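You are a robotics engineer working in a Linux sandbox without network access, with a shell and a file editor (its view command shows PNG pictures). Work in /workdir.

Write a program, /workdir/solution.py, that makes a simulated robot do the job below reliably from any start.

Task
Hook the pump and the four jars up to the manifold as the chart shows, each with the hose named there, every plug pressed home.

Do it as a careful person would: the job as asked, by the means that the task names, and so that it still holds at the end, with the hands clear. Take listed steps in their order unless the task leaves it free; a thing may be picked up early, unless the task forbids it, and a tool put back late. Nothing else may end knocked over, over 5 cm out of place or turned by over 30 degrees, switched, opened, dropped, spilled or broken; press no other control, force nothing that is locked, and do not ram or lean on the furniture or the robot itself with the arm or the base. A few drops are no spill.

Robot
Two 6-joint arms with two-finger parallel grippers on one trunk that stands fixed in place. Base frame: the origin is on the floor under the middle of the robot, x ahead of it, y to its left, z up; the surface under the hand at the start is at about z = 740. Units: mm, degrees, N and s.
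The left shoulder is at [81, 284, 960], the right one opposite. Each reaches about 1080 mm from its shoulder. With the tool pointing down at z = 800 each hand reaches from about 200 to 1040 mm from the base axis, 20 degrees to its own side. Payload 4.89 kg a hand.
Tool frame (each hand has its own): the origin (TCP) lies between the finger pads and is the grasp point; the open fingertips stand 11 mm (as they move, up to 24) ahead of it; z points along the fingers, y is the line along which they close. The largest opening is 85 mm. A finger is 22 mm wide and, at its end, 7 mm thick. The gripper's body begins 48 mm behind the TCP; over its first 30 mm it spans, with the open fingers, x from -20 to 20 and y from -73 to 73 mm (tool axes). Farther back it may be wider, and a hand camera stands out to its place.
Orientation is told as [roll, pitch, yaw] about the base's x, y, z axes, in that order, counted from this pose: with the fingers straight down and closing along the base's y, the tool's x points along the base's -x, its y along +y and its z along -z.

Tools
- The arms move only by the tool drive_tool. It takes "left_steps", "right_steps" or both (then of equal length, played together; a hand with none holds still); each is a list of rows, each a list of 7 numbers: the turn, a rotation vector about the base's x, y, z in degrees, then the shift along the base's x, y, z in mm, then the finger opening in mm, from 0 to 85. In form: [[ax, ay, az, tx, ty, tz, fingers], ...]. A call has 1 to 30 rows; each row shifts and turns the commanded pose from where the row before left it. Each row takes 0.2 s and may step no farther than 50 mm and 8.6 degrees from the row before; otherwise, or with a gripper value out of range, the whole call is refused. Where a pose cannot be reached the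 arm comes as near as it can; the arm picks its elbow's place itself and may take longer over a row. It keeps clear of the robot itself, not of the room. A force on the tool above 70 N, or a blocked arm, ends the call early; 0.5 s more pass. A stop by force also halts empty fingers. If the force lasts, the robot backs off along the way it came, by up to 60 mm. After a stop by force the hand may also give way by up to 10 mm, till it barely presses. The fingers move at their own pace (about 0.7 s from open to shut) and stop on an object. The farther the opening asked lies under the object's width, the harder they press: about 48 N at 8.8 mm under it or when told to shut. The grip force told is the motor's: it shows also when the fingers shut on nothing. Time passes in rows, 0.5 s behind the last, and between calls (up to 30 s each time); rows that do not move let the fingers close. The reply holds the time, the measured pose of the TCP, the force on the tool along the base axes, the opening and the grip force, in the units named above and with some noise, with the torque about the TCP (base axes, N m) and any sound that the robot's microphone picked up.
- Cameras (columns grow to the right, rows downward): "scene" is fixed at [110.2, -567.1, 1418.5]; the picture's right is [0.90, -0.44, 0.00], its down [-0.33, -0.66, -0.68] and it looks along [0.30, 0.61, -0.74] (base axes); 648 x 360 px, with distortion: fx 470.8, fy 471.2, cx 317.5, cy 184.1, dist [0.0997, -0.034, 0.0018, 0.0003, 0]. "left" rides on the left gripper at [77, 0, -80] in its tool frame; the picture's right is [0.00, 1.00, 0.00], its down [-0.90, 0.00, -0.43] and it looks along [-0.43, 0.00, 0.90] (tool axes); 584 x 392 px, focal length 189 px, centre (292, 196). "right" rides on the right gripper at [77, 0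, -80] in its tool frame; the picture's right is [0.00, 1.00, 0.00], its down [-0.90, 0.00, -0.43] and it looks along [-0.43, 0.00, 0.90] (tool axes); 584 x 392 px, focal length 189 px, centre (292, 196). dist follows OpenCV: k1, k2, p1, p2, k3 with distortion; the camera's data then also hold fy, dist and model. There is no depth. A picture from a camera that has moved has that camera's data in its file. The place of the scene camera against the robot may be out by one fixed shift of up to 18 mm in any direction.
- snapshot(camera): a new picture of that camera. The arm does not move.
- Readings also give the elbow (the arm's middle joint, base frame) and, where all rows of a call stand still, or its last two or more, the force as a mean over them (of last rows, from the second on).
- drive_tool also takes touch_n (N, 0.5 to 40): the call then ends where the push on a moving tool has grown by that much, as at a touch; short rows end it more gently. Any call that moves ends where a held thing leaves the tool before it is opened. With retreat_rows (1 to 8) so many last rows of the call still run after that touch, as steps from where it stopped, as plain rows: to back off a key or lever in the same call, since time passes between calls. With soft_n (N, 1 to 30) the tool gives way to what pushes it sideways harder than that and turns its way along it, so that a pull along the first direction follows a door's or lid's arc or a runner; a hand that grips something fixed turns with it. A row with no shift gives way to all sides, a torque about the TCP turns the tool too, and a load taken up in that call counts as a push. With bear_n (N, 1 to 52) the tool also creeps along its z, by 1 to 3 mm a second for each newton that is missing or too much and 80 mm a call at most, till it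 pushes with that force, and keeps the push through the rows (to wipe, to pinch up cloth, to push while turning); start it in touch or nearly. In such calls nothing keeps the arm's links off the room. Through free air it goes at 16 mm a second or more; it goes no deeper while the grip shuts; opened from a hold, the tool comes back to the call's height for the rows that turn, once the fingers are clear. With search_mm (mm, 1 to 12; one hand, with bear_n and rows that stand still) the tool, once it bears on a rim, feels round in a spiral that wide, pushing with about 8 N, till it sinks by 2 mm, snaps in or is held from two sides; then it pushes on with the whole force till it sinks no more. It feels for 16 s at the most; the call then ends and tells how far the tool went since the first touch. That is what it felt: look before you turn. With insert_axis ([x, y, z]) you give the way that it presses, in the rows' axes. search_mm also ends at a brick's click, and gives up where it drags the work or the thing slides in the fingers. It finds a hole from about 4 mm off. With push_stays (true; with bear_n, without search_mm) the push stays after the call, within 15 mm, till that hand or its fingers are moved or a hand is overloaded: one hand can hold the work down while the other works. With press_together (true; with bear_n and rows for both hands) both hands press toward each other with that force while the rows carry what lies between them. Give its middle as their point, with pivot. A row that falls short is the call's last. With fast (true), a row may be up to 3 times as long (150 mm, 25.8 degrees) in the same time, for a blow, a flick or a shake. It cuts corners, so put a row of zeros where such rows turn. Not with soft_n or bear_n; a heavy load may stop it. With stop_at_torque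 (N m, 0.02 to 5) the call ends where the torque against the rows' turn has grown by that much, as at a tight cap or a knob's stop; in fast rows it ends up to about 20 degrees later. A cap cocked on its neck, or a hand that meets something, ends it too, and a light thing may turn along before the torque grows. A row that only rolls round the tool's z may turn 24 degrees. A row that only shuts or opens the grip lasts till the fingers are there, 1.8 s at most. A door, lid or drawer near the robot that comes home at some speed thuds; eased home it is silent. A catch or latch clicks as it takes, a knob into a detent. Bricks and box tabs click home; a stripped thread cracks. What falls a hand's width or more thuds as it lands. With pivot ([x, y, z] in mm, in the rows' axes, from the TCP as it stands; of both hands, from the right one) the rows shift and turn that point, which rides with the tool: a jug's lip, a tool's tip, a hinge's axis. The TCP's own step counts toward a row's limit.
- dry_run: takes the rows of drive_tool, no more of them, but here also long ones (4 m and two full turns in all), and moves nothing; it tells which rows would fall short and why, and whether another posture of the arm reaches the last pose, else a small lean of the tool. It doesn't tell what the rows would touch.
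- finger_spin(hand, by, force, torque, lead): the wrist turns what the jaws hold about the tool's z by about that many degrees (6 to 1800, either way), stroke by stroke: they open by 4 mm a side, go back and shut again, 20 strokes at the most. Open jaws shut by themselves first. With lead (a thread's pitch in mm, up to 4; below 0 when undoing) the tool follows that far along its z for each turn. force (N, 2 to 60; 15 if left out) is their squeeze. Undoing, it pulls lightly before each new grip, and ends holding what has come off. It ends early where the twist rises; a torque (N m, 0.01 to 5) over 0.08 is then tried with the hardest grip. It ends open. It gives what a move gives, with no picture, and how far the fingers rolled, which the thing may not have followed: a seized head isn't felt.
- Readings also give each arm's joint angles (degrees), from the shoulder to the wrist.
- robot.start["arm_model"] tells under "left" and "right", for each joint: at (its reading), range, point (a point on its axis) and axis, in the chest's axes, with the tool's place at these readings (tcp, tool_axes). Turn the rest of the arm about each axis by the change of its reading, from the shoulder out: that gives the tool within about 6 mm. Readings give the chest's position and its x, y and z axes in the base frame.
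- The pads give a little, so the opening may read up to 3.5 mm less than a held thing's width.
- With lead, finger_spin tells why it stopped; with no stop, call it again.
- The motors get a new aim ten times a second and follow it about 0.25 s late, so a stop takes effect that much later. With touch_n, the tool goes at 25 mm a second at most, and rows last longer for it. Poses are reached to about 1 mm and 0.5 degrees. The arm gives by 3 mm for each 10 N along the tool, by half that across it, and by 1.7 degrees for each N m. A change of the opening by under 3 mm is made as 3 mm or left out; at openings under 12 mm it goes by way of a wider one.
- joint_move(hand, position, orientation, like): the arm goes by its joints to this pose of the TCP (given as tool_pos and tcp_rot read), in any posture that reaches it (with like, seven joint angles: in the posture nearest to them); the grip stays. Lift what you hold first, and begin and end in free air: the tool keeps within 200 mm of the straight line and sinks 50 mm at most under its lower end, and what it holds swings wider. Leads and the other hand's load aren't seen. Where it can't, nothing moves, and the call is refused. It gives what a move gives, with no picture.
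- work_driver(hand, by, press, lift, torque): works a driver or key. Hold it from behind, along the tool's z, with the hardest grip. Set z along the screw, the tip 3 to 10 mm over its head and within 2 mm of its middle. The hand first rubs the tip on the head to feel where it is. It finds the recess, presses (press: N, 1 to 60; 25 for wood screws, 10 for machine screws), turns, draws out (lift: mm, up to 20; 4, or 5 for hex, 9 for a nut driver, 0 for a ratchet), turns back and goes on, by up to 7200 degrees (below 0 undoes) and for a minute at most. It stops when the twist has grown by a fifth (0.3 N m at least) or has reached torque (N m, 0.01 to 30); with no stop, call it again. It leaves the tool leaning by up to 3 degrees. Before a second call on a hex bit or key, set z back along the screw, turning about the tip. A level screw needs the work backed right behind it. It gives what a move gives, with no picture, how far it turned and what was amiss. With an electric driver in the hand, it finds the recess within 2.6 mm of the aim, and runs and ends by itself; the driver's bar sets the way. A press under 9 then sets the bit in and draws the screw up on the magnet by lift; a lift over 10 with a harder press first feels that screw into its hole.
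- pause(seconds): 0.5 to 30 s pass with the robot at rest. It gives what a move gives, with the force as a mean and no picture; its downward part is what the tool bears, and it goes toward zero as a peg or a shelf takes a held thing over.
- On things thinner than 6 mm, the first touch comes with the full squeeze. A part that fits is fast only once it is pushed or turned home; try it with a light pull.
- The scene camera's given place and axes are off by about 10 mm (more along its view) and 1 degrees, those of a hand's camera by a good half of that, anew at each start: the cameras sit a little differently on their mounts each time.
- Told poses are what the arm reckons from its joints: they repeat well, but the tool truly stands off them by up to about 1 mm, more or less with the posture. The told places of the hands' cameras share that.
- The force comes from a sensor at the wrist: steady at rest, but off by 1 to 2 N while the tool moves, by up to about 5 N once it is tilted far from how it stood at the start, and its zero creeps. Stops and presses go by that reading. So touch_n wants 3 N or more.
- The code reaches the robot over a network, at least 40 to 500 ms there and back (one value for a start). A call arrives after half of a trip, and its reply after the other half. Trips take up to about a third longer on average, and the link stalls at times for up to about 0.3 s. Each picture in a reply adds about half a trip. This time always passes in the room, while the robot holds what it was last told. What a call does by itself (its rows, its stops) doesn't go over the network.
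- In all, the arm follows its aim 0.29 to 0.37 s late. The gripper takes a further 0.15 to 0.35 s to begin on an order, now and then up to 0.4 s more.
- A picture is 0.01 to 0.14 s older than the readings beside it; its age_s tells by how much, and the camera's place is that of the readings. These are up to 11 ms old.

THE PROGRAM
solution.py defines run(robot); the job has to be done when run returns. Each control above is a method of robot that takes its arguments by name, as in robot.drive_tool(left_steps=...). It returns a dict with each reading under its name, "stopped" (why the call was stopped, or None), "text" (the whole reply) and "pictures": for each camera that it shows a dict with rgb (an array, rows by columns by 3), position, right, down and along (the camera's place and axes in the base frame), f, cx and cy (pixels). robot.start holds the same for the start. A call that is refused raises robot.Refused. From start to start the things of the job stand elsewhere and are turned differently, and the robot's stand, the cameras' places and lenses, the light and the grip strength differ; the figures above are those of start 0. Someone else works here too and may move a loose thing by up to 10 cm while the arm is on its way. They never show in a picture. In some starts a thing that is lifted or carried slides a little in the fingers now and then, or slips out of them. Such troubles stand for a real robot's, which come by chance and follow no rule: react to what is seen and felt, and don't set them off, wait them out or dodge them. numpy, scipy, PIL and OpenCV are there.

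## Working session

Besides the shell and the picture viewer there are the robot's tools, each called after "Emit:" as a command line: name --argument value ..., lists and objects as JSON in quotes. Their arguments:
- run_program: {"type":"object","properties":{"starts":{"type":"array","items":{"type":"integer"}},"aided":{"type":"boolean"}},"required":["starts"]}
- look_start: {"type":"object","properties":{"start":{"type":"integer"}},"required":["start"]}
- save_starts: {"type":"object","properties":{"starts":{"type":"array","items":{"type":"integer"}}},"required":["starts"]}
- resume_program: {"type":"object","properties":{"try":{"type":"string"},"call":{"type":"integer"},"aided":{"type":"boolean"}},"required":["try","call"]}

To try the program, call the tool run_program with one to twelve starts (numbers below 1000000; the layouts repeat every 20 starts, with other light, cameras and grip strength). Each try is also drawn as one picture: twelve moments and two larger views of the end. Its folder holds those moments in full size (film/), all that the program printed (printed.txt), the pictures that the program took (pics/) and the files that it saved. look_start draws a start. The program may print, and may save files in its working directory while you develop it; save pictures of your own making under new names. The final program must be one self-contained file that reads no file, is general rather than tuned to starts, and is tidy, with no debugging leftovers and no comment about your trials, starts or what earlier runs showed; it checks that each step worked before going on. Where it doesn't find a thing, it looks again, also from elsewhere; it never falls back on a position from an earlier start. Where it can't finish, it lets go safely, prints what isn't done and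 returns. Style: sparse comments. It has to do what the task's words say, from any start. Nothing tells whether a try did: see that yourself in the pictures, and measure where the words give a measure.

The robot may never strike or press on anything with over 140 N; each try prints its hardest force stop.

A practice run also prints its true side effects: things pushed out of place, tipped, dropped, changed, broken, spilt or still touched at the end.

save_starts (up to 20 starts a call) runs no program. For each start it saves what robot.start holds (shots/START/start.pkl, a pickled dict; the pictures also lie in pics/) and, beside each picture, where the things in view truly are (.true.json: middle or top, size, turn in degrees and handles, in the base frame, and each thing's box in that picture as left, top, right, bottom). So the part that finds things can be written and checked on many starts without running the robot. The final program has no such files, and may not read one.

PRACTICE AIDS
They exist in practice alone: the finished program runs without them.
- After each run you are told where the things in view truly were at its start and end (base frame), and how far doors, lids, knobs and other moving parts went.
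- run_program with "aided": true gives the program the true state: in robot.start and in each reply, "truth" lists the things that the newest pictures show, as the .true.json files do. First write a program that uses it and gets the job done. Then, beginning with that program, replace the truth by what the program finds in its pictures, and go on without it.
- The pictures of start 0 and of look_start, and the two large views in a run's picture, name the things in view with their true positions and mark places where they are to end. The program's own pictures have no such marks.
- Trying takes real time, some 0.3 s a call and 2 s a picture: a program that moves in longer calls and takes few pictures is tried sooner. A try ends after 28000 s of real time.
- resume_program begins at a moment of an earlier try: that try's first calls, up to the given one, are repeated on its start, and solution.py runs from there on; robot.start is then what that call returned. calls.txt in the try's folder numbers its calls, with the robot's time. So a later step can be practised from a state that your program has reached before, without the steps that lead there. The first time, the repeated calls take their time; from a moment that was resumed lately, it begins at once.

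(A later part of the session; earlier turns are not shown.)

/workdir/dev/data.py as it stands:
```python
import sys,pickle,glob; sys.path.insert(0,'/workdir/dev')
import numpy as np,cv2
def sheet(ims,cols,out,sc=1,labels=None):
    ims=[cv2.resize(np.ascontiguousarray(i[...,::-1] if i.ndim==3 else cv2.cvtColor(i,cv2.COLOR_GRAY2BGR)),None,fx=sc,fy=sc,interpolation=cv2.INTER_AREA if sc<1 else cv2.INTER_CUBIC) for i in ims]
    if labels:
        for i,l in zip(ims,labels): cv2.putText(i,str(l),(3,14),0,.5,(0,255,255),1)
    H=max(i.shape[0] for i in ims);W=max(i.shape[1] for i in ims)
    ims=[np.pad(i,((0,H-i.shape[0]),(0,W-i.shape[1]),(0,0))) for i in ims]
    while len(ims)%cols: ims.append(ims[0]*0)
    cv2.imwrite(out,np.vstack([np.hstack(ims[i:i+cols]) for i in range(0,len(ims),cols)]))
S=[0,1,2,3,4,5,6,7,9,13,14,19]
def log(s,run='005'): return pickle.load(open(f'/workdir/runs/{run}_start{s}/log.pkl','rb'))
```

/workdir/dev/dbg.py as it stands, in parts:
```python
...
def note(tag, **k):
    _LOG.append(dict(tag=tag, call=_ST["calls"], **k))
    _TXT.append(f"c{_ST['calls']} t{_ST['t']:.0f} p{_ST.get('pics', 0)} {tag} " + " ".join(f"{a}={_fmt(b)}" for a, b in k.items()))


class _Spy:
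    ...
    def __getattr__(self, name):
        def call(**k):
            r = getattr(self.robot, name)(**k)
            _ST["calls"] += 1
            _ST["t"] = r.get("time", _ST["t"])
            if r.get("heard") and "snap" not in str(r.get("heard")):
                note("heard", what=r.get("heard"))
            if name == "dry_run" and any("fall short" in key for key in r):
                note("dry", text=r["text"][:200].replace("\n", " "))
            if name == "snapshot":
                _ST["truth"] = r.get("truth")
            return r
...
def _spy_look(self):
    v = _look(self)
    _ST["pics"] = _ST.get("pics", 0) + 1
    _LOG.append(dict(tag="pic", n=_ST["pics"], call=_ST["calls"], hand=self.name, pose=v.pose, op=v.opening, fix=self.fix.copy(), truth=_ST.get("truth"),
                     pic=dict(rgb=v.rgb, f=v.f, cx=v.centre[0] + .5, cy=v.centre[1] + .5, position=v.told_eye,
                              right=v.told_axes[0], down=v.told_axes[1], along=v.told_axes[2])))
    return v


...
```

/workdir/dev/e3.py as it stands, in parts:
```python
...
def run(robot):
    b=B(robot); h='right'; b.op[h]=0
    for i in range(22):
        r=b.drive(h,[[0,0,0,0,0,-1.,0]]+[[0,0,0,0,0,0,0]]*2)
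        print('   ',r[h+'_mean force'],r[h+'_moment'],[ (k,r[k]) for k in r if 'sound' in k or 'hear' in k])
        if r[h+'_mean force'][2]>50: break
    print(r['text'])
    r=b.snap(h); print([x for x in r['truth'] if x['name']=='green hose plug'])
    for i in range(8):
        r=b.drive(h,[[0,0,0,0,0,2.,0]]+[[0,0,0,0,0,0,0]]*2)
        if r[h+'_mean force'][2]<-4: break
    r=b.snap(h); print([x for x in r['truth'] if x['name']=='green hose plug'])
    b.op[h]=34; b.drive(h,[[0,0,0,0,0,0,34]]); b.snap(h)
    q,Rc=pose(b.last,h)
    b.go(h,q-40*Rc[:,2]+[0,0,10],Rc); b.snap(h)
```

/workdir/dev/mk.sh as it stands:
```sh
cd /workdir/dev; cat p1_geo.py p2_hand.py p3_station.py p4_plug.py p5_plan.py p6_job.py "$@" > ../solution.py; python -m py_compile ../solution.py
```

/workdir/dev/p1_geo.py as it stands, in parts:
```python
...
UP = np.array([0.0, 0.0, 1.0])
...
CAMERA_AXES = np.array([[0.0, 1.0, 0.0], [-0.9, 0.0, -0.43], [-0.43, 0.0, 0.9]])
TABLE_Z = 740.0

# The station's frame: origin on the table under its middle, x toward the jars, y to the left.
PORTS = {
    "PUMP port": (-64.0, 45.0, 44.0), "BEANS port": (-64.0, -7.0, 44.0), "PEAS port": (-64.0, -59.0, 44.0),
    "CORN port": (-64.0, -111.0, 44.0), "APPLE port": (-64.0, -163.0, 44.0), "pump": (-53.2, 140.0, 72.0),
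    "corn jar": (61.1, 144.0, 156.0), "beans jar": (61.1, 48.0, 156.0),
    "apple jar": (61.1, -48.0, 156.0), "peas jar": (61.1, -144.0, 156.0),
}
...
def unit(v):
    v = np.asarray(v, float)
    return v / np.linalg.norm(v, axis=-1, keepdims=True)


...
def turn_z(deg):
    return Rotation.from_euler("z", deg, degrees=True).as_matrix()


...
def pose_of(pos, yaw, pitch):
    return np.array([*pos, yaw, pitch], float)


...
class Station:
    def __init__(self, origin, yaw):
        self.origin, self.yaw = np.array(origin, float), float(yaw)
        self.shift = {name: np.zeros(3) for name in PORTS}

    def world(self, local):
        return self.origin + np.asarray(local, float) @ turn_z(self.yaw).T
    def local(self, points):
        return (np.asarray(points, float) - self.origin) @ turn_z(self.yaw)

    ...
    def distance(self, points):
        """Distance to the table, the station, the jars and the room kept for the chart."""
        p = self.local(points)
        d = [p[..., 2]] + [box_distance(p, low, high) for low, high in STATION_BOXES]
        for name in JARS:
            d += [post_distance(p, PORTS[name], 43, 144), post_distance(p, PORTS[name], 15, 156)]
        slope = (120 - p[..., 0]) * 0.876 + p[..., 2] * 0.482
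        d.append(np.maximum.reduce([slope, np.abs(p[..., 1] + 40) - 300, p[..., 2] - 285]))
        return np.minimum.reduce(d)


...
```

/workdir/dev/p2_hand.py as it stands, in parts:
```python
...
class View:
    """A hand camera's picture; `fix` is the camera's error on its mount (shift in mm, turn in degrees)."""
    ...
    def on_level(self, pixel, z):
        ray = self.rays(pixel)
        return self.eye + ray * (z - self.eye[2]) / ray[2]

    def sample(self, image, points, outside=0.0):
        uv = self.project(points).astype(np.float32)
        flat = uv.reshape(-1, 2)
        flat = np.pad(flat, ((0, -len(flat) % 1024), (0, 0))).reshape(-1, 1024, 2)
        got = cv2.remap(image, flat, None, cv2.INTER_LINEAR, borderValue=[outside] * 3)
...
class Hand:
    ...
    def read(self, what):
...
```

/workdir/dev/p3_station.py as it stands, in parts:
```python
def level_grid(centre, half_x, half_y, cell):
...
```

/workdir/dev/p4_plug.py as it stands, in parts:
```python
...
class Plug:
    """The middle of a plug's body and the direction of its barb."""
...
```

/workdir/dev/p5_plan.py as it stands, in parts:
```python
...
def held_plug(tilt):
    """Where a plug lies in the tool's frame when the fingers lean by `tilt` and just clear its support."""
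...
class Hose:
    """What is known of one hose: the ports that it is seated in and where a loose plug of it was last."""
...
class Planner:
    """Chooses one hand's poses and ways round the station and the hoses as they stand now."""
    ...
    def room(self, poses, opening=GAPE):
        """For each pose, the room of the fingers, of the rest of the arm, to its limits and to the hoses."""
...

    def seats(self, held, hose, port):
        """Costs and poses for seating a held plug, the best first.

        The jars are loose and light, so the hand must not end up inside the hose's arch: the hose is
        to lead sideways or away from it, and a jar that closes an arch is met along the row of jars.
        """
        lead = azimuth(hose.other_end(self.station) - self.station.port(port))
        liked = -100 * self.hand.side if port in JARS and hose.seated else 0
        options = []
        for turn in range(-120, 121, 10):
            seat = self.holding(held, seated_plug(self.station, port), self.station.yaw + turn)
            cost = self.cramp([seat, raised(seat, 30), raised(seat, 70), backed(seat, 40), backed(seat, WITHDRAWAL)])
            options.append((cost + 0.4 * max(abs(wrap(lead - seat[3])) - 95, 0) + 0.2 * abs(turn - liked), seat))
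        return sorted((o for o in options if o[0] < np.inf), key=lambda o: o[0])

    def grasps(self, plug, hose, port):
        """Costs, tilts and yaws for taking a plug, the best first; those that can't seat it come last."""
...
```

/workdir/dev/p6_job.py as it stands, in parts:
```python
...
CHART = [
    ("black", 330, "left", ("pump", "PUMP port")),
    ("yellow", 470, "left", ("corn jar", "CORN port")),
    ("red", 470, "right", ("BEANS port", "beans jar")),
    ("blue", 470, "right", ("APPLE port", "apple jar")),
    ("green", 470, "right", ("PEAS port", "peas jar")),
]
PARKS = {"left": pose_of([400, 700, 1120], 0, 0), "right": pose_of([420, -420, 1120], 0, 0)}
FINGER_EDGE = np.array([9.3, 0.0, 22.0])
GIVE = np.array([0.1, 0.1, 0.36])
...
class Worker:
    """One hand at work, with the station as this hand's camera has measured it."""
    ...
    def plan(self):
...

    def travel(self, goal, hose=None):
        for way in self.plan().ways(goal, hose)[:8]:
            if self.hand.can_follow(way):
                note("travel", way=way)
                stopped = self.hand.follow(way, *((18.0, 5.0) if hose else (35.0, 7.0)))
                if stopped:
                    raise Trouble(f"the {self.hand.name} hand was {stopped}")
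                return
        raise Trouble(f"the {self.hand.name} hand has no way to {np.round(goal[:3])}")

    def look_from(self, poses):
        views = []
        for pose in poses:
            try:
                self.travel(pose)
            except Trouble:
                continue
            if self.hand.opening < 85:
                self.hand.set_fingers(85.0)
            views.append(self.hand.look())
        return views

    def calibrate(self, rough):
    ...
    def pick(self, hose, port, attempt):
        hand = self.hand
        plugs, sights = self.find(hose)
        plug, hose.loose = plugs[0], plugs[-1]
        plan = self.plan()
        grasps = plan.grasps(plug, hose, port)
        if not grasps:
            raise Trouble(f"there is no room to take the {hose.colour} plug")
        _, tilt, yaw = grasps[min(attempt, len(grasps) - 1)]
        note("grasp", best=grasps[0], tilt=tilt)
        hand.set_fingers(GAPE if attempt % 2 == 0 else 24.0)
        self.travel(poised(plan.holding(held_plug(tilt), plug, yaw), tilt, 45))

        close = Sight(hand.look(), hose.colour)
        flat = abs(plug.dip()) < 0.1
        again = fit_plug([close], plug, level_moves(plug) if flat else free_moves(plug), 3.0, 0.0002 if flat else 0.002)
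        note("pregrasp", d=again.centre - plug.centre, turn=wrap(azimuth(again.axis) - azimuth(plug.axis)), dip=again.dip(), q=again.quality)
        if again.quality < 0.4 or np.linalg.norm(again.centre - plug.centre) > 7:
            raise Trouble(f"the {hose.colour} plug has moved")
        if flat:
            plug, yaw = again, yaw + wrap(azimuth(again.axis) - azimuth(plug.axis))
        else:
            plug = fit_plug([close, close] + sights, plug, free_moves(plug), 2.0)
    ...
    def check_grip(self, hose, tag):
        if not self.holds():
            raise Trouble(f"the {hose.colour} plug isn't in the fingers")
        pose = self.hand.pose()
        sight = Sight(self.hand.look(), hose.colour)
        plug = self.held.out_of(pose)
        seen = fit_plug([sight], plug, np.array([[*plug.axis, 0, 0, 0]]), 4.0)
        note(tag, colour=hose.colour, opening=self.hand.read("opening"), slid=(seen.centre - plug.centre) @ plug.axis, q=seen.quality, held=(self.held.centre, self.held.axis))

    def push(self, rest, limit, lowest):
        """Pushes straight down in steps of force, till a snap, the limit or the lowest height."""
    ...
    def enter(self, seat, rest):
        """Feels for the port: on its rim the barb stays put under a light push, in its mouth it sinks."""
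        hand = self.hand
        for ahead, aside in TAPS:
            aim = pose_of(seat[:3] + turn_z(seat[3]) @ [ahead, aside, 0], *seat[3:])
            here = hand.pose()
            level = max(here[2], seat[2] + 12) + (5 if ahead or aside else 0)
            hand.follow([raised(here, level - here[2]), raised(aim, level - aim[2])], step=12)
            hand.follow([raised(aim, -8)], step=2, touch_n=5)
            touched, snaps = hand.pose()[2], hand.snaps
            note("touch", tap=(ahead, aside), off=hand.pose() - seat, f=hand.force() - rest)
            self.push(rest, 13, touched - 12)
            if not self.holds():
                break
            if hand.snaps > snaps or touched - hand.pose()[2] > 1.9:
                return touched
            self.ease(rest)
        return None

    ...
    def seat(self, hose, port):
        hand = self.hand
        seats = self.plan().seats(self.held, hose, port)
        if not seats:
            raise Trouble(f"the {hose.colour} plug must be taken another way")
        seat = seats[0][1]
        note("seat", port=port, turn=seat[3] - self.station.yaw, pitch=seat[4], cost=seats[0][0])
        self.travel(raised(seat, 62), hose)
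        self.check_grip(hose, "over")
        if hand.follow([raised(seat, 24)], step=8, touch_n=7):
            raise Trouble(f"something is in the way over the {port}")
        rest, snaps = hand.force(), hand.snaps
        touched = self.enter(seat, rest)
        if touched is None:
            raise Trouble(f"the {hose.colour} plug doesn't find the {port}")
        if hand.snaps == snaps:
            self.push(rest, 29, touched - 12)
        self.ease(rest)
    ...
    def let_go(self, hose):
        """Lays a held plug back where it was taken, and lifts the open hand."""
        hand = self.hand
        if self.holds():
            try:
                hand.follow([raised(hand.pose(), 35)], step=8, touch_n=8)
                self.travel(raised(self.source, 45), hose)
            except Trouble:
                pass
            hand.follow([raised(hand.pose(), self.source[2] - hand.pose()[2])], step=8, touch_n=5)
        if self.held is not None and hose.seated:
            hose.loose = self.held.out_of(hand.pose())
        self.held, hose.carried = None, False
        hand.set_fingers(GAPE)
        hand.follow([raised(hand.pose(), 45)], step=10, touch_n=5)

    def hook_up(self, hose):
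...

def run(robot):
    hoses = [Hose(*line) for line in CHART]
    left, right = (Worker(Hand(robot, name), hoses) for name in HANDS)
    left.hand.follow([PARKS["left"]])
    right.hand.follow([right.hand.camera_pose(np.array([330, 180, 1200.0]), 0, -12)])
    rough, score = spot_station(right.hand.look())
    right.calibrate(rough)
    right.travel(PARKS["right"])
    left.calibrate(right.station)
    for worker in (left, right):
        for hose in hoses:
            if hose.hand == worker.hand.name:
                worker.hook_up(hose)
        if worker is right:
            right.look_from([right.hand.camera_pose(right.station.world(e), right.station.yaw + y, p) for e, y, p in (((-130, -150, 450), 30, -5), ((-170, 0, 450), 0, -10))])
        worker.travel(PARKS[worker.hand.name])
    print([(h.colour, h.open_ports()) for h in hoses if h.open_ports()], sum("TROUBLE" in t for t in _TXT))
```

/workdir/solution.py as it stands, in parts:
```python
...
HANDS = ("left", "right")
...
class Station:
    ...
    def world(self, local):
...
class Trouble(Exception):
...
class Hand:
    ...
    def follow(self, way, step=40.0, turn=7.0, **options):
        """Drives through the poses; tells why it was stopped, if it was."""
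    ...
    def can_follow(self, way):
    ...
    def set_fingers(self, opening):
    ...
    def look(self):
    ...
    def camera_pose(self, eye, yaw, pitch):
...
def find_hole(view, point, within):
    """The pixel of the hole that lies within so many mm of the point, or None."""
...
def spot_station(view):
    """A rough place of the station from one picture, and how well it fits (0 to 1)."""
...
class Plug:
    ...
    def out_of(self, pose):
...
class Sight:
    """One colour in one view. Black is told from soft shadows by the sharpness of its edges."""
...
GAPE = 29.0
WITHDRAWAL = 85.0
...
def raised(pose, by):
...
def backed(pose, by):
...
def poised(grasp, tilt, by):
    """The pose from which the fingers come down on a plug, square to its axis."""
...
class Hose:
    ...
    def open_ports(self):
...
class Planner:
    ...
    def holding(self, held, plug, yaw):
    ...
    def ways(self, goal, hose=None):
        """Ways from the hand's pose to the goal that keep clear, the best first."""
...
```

View /tmp/a.png

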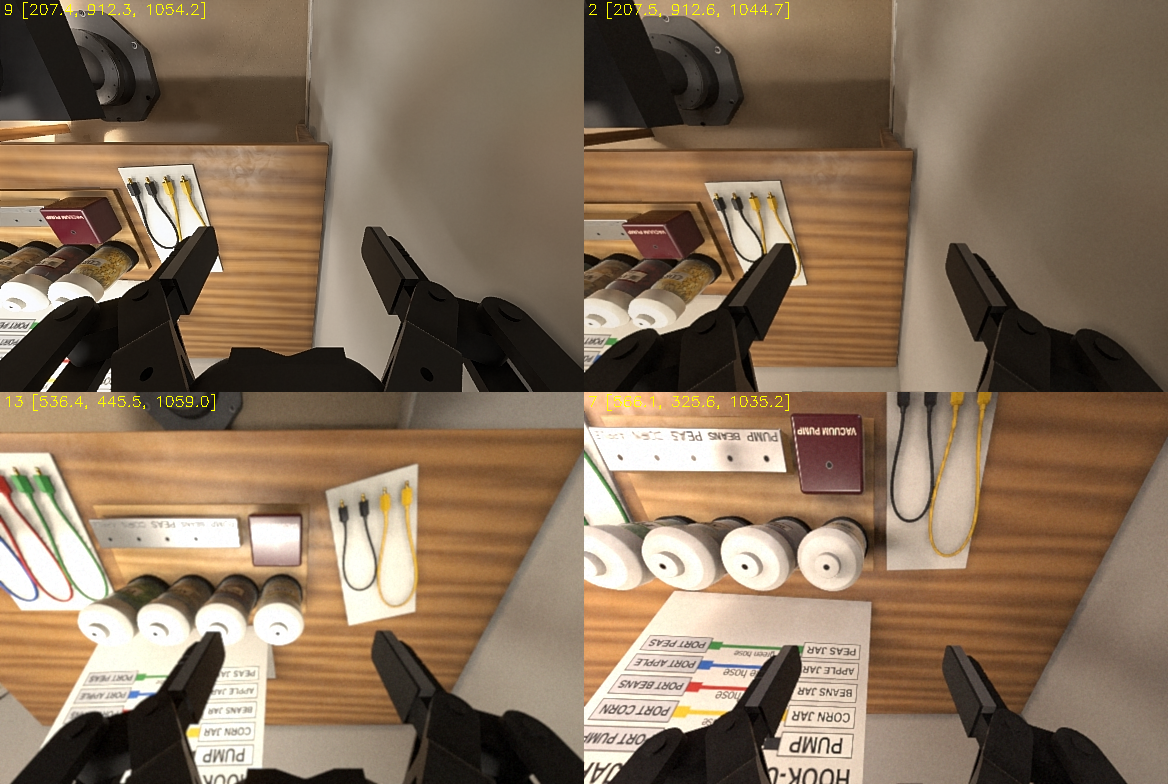

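```bash
cd /workdir/dev; cat > t_wall.py <<'E'
from data import *
exec(''.join(open(f'/workdir/dev/{p}.py').read() for p in ('p1_geo','p2_hand','p3_station','p4_plug','p5_plan','p6_job')))
O={9:(430,323),2:(443,325),13:(593,274),7:(478,125)}
for s,px in {9:[(328,145),(315,340),(150,144)],2:[(914-584,150),(898-584,365),(150,148),(100,366)],13:[(584,58),(460,320),(300,37),(300,333)],7:[(584,118),(501,310),(400,322)]}.items():
    st=pickle.load(open(f'/workdir/shots/{s}/start.pkl','rb'))
    v=View(st['pictures']['left'],None,85,np.zeros(6))
    print(s,[v.on_level(p,740)[:2].round().tolist() for p in px])
for s in range(20):
    st=pickle.load(open(f'/workdir/shots/{s}/start.pkl','rb'))
    print(s,st['left_tool_pos'],st['left_tcp_rot'],st['right_tool_pos'],st['right_tcp_rot'])
FIX=pickle.load(open('/tmp/fix.pkl','rb')); print({k[0]:v[1][:2].round().tolist() for k,v in FIX.items()})
E
python t_wall.py
```

```text
9 [[202.0, 987.0], [896.0, 996.0], [200.0, 622.0]]
2 [[211.0, 990.0], [1053.0, 1001.0], [208.0, 626.0], [1063.0, 153.0]]
13 [[384.0, 953.0], [1119.0, 1020.0], [355.0, 459.0], [1196.0, 476.0]]
7 [[507.0, 866.0], [1061.0, 979.0], [1122.0, 680.0]]
0 [520.0, 355.0, 1005.6] [0.0, 0.0, 0.0] [553.0, -91.8, 1048.8] [0.0, 0.0, 0.0]
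1 [502.6, 481.8, 1062.0] [0.0, 0.0, 0.0] [560.3, 0.3, 1088.4] [0.0, -0.1, 0.1]
2 [207.5, 912.6, 1044.7] [0.0, 0.0, 0.0] [469.4, 68.5, 1064.2] [0.0, 0.0, 0.0]
3 [597.4, 400.9, 1056.6] [0.0, 0.0, 0.0] [553.3, -90.9, 1028.8] [0.0, 0.0, 0.0]
4 [614.5, 456.1, 1095.2] [0.0, 0.0, 0.0] [559.4, -30.3, 1024.0] [0.0, 0.0, 0.0]
5 [532.2, 549.1, 1048.0] [0.0, 0.0, 0.0] [560.1, -31.1, 1062.6] [0.0, 0.0, -0.1]
6 [232.3, 781.1, 1086.9] [0.0, 0.0, 0.0] [473.2, 32.1, 1008.1] [0.0, 0.0, 0.0]
7 [566.1, 325.6, 1035.2] [0.0, 0.0, 0.2] [548.8, -114.9, 1006.0] [0.0, -0.1, -0.1]
8 [394.7, 510.7, 1070.2] [-0.1, 0.1, 0.0] [560.2, 13.8, 1003.0] [0.0, -0.1, 0.0]
9 [207.4, 912.3, 1054.2] [0.0, 0.1, 0.0] [559.8, 19.1, 990.2] [0.0, 0.0, 0.1]
10 [458.9, 381.1, 1015.4] [0.0, 0.0, 0.0] [559.8, 13.0, 1059.7] [0.0, -0.1, 0.1]
11 [559.9, 393.5, 1027.5] [0.0, 0.0, 0.0] [540.0, -148.7, 1034.3] [0.0, 0.1, 0.0]
12 [458.6, 448.3, 1022.4] [0.0, 0.0, 0.0] [556.6, -67.9, 1054.0] [0.0, 0.0, 0.0]
13 [536.4, 445.5, 1059.0] [0.0, 0.0, 0.0] [559.2, -43.3, 1028.9] [0.0, 0.0, 0.0]
14 [260.1, 772.3, 1071.9] [-0.1, 0.0, 0.1] [610.2, -63.5, 1024.2] [0.0, 0.0, 0.0]
15 [490.9, 491.9, 1094.0] [0.0, 0.0, 0.0] [559.8, -31.5, 1060.3] [0.0, -0.1, 0.0]
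16 [433.5, 424.2, 1027.4] [0.0, 0.0, -0.1] [560.1, -7.2, 1088.2] [0.1, 0.0, 0.1]
17 [682.5, 384.2, 1042.2] [0.0, 0.0, 0.0] [547.0, -123.0, 1100.3] [0.1, -0.1, 0.0]
18 [579.0, 399.4, 1032.6] [0.0, 0.0, 0.0] [648.7, -119.8, 994.0] [0.0, 0.0, 0.0]
19 [493.2, 390.7, 1067.3] [0.0, 0.1, 0.0] [545.4, -127.4, 1064.8] [0.0, 0.0, 0.0]
{0: [439.0, 173.0], 1: [485.0, 219.0], 2: [443.0, 325.0], 3: [477.0, 223.0], 4: [442.0, 175.0], 5: [451.0, 224.0], 6: [443.0, 274.0], 7: [493.0, 125.0], 9: [430.0, 323.0], 13: [594.0, 274.0], 14: [443.0, 225.0], 19: [592.0, 175.0]}
```

```bash
cd /workdir/dev; cat > t_wall.py <<'E'
from data import *
exec(''.join(open(f'/workdir/dev/{p}.py').read() for p in ('p1_geo','p2_hand','p3_station','p4_plug','p5_plan','p6_job')))
FIX=pickle.load(open('/tmp/fix.pkl','rb'))
ims=[]
for s in (9,13,7,0,5,19):
    st=pickle.load(open(f'/workdir/shots/{s}/start.pkl','rb'))
    fix,o,yaw=FIX[s,'left']
    v=View(st['pictures']['left'],None,85,fix)
    g=level_grid([o[0]+100,o[1]+400,740],450,550,3)
    im=v.sample(v.rgb,g).copy()
    for y in range(-100,901,100): cv2.line(im,(round((y+150)/3),0),(round((y+150)/3),12),(255,0,0)); cv2.putText(im,str(y//100),(round((y+150)/3)-4,24),0,.4,(255,0,0))
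    for x in range(-300,501,100): cv2.line(im,(0,round((x+350)/3)),(10,round((x+350)/3)),(255,0,0)); cv2.putText(im,str(x//100),(12,round((x+350)/3)+4),0,.4,(255,0,0))
    ims.append(im)
sheet(ims,3,'/tmp/a.png',1.1)
E
python t_wall.py
```

```text
(no output)
```

View /tmp/a.png

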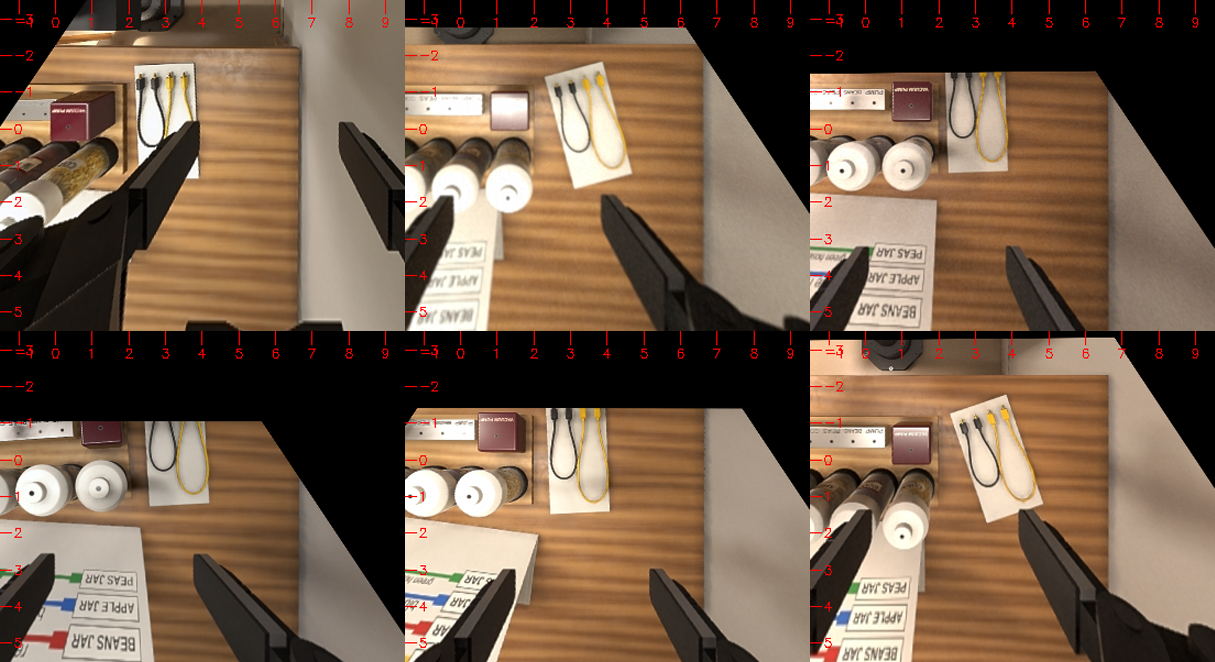

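```bash
cd /workdir/dev; python - <<'E'
p=open('p1_geo.py').read()
p=p.replace('''        """Distance to the table, the station, the jars and the room kept for the chart."""
        p = self.local(points)
        d = [p[..., 2]] + [''','''        """Distance to the table, the wall, the station, the jars and the room kept for the chart."""
        p = self.local(points)
        d = [p[..., 2], self.wall - points[..., 1]]
        d += [''')
p=p.replace('''        self.shift = {name: np.zeros(3) for name in PORTS}
''','''        self.shift = {name: np.zeros(3) for name in PORTS}
        self.wall = self.origin[1] + WALL_GAP
''')
p=p.replace("TABLE_Z = 740.0\n","TABLE_Z = 740.0\nWALL_GAP = 650.0\n")
open('p1_geo.py','w').write(p)

p=open('p5_plan.py').read()
p=p.replace('''    def seats(self, held, hose, port):''','''    def parks(self):
        """Resting poses, the best first; the left arm swings out so that its shoulder is out of the way."""
        if self.hand.side < 0:
            return [pose_of([420, y, z], 0, 0) for y, z in ((-420, 1120), (-480, 1200))]
        y = min(820, self.station.wall - 80)
        return [pose_of([x, y, 1200], yaw, 0) for x, yaw in ((100, 90), (200, 60), (350, 30), (450, 0))]

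    def seats(self, held, hose, port):''')
open('p5_plan.py','w').write(p)
E
cat > t_plan.py <<'E'
from data import *
import time
exec(''.join(open(f'/workdir/dev/{p}.py').read() for p in ('p1_geo','p2_hand','p3_station','p4_plug','p5_plan','p6_job')))
FIX=pickle.load(open('/tmp/fix.pkl','rb'))
CHART=[CHART[1],CHART[0]]+CHART[2:] if CHART[0][0]=='black' else CHART
class R: pass
for s in S:
    r=R(); r.start=pickle.load(open(f'/workdir/shots/{s}/start.pkl','rb')); hoses=[Hose(*l) for l in CHART]; out=[]; t=time.time()
    L=log(s)
    for hose in hoses:
        h=Hand(r,hose.hand); fix,o,yaw=FIX[s,h.name]; st=Station(o,yaw)
        h.other=Hand(r,'left' if h.side<0 else 'right'); h.other.other=h
        po=Planner(h.other,st,[]); pk=po.parks()[0]; h.other.pose=lambda:pk
        if hose.colour=='red': out.append('park '+str([v[0].round() for v in po.room([pk],85)[:3]]).replace('np.float64',''))
        T=np.unique([t['centre'] for l in L for t in l['truth'] if t['name']==hose.colour+' hose plug'],axis=0)
        T=sorted(T,key=lambda c:abs(st.local(c)[1])); ax=unit(np.cross(T[0]-T[1],UP)); ax*=-np.sign(ax[0])
        hose.loose=Plug(T[1],ax)
        for i,port in enumerate(hose.ports):
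            p=Plug(T[i],turn_z(-h.side*50*i)@ax); pl=Planner(h,st,hoses); g=pl.grasps(p,hose,port)
            se=pl.seats(held_plug(g[0][1]),hose,port)
            out.append(f"{g[0][1]}/{se[0][1][3]-yaw:.0f}/{g[0][0]:.0f}" if se else 'NONE'); hose.seated.append(port)
    print(s,o[:2].round(),' '.join(out),round(time.time()-t,1))
E
python t_plan.py
```

```text
0 [439. 173.] 50/30/8 50/-0/4 50/50/11 40/20/14 park [(68.0), (34.0), (166.0)] 50/-0/11 50/110/5 50/-0/14 50/120/10 50/-0/13 45/100/6 3.6
1 [485. 219.] 50/30/7 45/0/7 50/50/24 35/30/19 park [(68.0), (34.0), (212.0)] 50/0/10 50/110/6 50/0/12 50/120/11 40/-0/15 40/100/10 3.5
2 [443. 325.] 55/40/10 50/30/10 50/80/39 40/60/36 park [(144.0), (109.0), (243.0)] 50/30/21 50/110/6 50/0/7 50/120/11 45/-0/24 45/100/9 3.3
3 [477. 223.] 50/40/9 50/0/4 30/50/35 40/40/18 park [(68.0), (34.0), (216.0)] 50/-0/8 50/110/5 50/-0/10 50/120/10 50/-0/8 40/100/9 3.2
4 [442. 175.] 50/40/10 50/0/3 55/50/36 40/30/15 park [(68.0), (34.0), (169.0)] 50/0/9 50/110/6 50/0/11 50/120/11 40/-0/14 40/100/10 3.2
5 [451. 224.] 50/30/9 50/-0/4 50/60/24 40/40/18 park [(68.0), (34.0), (217.0)] 50/-0/9 50/110/6 50/-0/10 50/120/11 40/-0/14 40/100/10 3.3
6 [443. 274.] 50/40/9 50/20/7 50/80/45 35/50/24 park [(93.0), (58.0), (243.0)] 50/10/9 50/110/6 50/-0/8 50/120/11 50/0/9 45/100/7 3.3
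7 [493. 125.] 50/40/10 50/-0/4 25/30/55 35/10/15 park [(68.0), (34.0), (119.0)] 50/0/9 50/110/6 50/0/11 50/120/11 40/0/14 40/100/10 3.2
9 [430. 323.] 55/40/10 50/30/10 50/80/56 40/60/46 park [(142.0), (107.0), (243.0)] 50/30/22 50/110/6 50/0/9 50/120/11 45/-0/28 40/100/10 3.2
13 [594. 274.] 50/40/10 50/0/3 50/40/10 35/30/18 park [(93.0), (58.0), (243.0)] 50/10/11 50/100/7 50/0/11 50/120/11 45/-0/12 45/100/7 3.2
14 [443. 225.] 50/40/9 50/10/6 50/70/41 40/40/18 park [(68.0), (34.0), (218.0)] 50/0/9 50/110/6 50/-0/10 50/120/11 50/-0/12 45/100/7 3.2
19 [592. 175.] 50/30/10 50/-0/3 50/20/6 40/10/13 park [(68.0), (34.0), (168.0)] 50/-0/8 50/110/5 50/0/9 50/120/11 45/0/9 40/100/9 3.3
```

```bash
cd /workdir/dev; python - <<'E'
p=open('p6_job.py').read()
p=p.replace('''    ("black", 330, "left", ("pump", "PUMP port")),
    ("yellow", 470, "left", ("corn jar", "CORN port")),
''','''    ("yellow", 470, "left", ("corn jar", "CORN port")),
    ("black", 330, "left", ("pump", "PUMP port")),
''')
p=p.replace('''PARKS = {"left": pose_of([400, 700, 1120], 0, 0), "right": pose_of([420, -420, 1120], 0, 0)}
''','')
i,j=p.index('    def travel(self'),p.index('    def look_from(')
p=p[:i]+'''    def try_travel(self, goal, hose=None, then=()):
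        """Goes to the goal if there is a way to it and on through the poses that are to follow."""
        for way in self.plan().ways(goal, hose)[:5]:
            if self.hand.can_follow(way + list(then)):
                note("travel", way=way)
                stopped = self.hand.follow(way, *((18.0, 5.0) if hose else (35.0, 7.0)))
                if stopped:
                    raise Trouble(f"the {self.hand.name} hand was {stopped}")
                return True
        return False

    def park(self):
        return any(self.try_travel(pose) for pose in self.plan().parks())

'''+p[j:]
p=p.replace('''            try:
                self.travel(pose)
            except Trouble:
                continue
            if self.hand.opening < 85:
                self.hand.set_fingers(85.0)
            views.append(self.hand.look())
''','''            if self.try_travel(pose):
                if self.hand.opening < 85:
                    self.hand.set_fingers(85.0)
                views.append(self.hand.look())
''')
p=p.replace('''        grasps = plan.grasps(plug, hose, port)
        if not grasps:
            raise Trouble(f"there is no room to take the {hose.colour} plug")
        _, tilt, yaw = grasps[min(attempt, len(grasps) - 1)]
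        note("grasp", best=grasps[0], tilt=tilt)
        hand.set_fingers(GAPE if attempt % 2 == 0 else 24.0)
        self.travel(poised(plan.holding(held_plug(tilt), plug, yaw), tilt, 45))
''','''        grasps = plan.grasps(plug, hose, port)
        hand.set_fingers(GAPE if attempt % 2 == 0 else 24.0)
        for cost, tilt, yaw in grasps[:12]:
            grasp = plan.holding(held_plug(tilt), plug, yaw)
            if self.try_travel(poised(grasp, tilt, 45), then=[grasp, raised(grasp, 45)]):
                break
        else:
            raise Trouble(f"there is no room to take the {hose.colour} plug")
        note("grasp", cost=cost, tilt=tilt, yaw=yaw)
''')
p=p.replace('''        seats = self.plan().seats(self.held, hose, port)
        if not seats:
            raise Trouble(f"the {hose.colour} plug must be taken another way")
        seat = seats[0][1]
        note("seat", port=port, turn=seat[3] - self.station.yaw, pitch=seat[4], cost=seats[0][0])
        self.travel(raised(seat, 62), hose)
        self.check_grip(hose, "over")
''','''        for cost, seat in self.plan().seats(self.held, hose, port)[:8]:
            if self.try_travel(raised(seat, 62), hose, then=[seat, backed(seat, WITHDRAWAL)]):
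                break
        else:
            raise Trouble(f"the {hose.colour} plug must be taken another way")
        note("seat", port=port, turn=seat[3] - self.station.yaw, pitch=seat[4], cost=cost)
        view = self.check_grip(hose, "over")
        pixel = find_hole(view, self.station.port(port), 7)
        note("hole", off=None if pixel is None else (view.on_level(pixel, self.station.port(port)[2]) - self.station.port(port))[:2])
''')
p=p.replace('''        sight = Sight(self.hand.look(), hose.colour)
        plug = self.held.out_of(pose)''','''        sight = Sight(self.hand.look(), hose.colour)
        plug = self.held.out_of(pose)''')
p=p.replace('''q=seen.quality, held=(self.held.centre, self.held.axis))
''','''q=seen.quality, held=(self.held.centre, self.held.axis))
        return sight.view
''')
p=p.replace('''            hand.follow([raised(aim, -8)], step=2, touch_n=5)
''','''            if not hand.follow([raised(aim, -8)], step=2, touch_n=5):
                break
''')
p=p.replace('''                self.travel(raised(self.source, 45), hose)
''','''                self.try_travel(raised(self.source, 45), hose)
''')
i=p.index('def run(robot):')
p=p[:i]+'''def run(robot):
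    hoses = [Hose(*line) for line in CHART]
    left, right = (Worker(Hand(robot, name), hoses) for name in HANDS)
    left.hand.other, right.hand.other = right.hand, left.hand
    left.hand.follow([pose_of([380, 660, 1120], 0, 0)])
    right.hand.follow([right.hand.camera_pose(np.array([330, 180, 1200.0]), 0, -12)])
    left.station, score = spot_station(right.hand.look())
    note("spot", score=score, parked=left.park())
    right.calibrate(left.station)
    right.park()
    left.calibrate(right.station)
    for worker in (left, right):
        for hose in hoses:
            if hose.hand == worker.hand.name and sum("TROUBLE" in t for t in _TXT) < 5:
                worker.hook_up(hose)
        if worker is right:
            right.look_from([right.hand.camera_pose(right.station.world(e), right.station.yaw + y, p) for e, y, p in (((-130, -150, 450), 30, -5), ((-170, 0, 450), 0, -10))])
        note("parked", ok=worker.park())
    print([(h.colour, h.open_ports()) for h in hoses if h.open_ports()], sum("TROUBLE" in t for t in _TXT))
'''
open('p6_job.py','w').write(p)

p=open('dbg.py').read()
p=p.replace('r["text"][:200]','r["text"][:110]')
p=p.replace('pic=dict(rgb=v.rgb,','pic=dict(png=cv2.imencode(".png", v.rgb)[1],')
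open('dbg.py','w').write(p)
p=open('data.py').read()
p+='''
def pics(d):
    L=pickle.load(open(d+'/log.pkl','rb'))
    for l in L:
        if l['tag']=='pic' and 'png' in l['pic']: l['pic']['rgb']=cv2.imdecode(l['pic']['png'],1)
    return L
'''
open('data.py','w').write(p)
E
sh mk.sh dbg.py; grep -n "self.travel\|PARKS" ../solution.py
```

```text
(no output)
```

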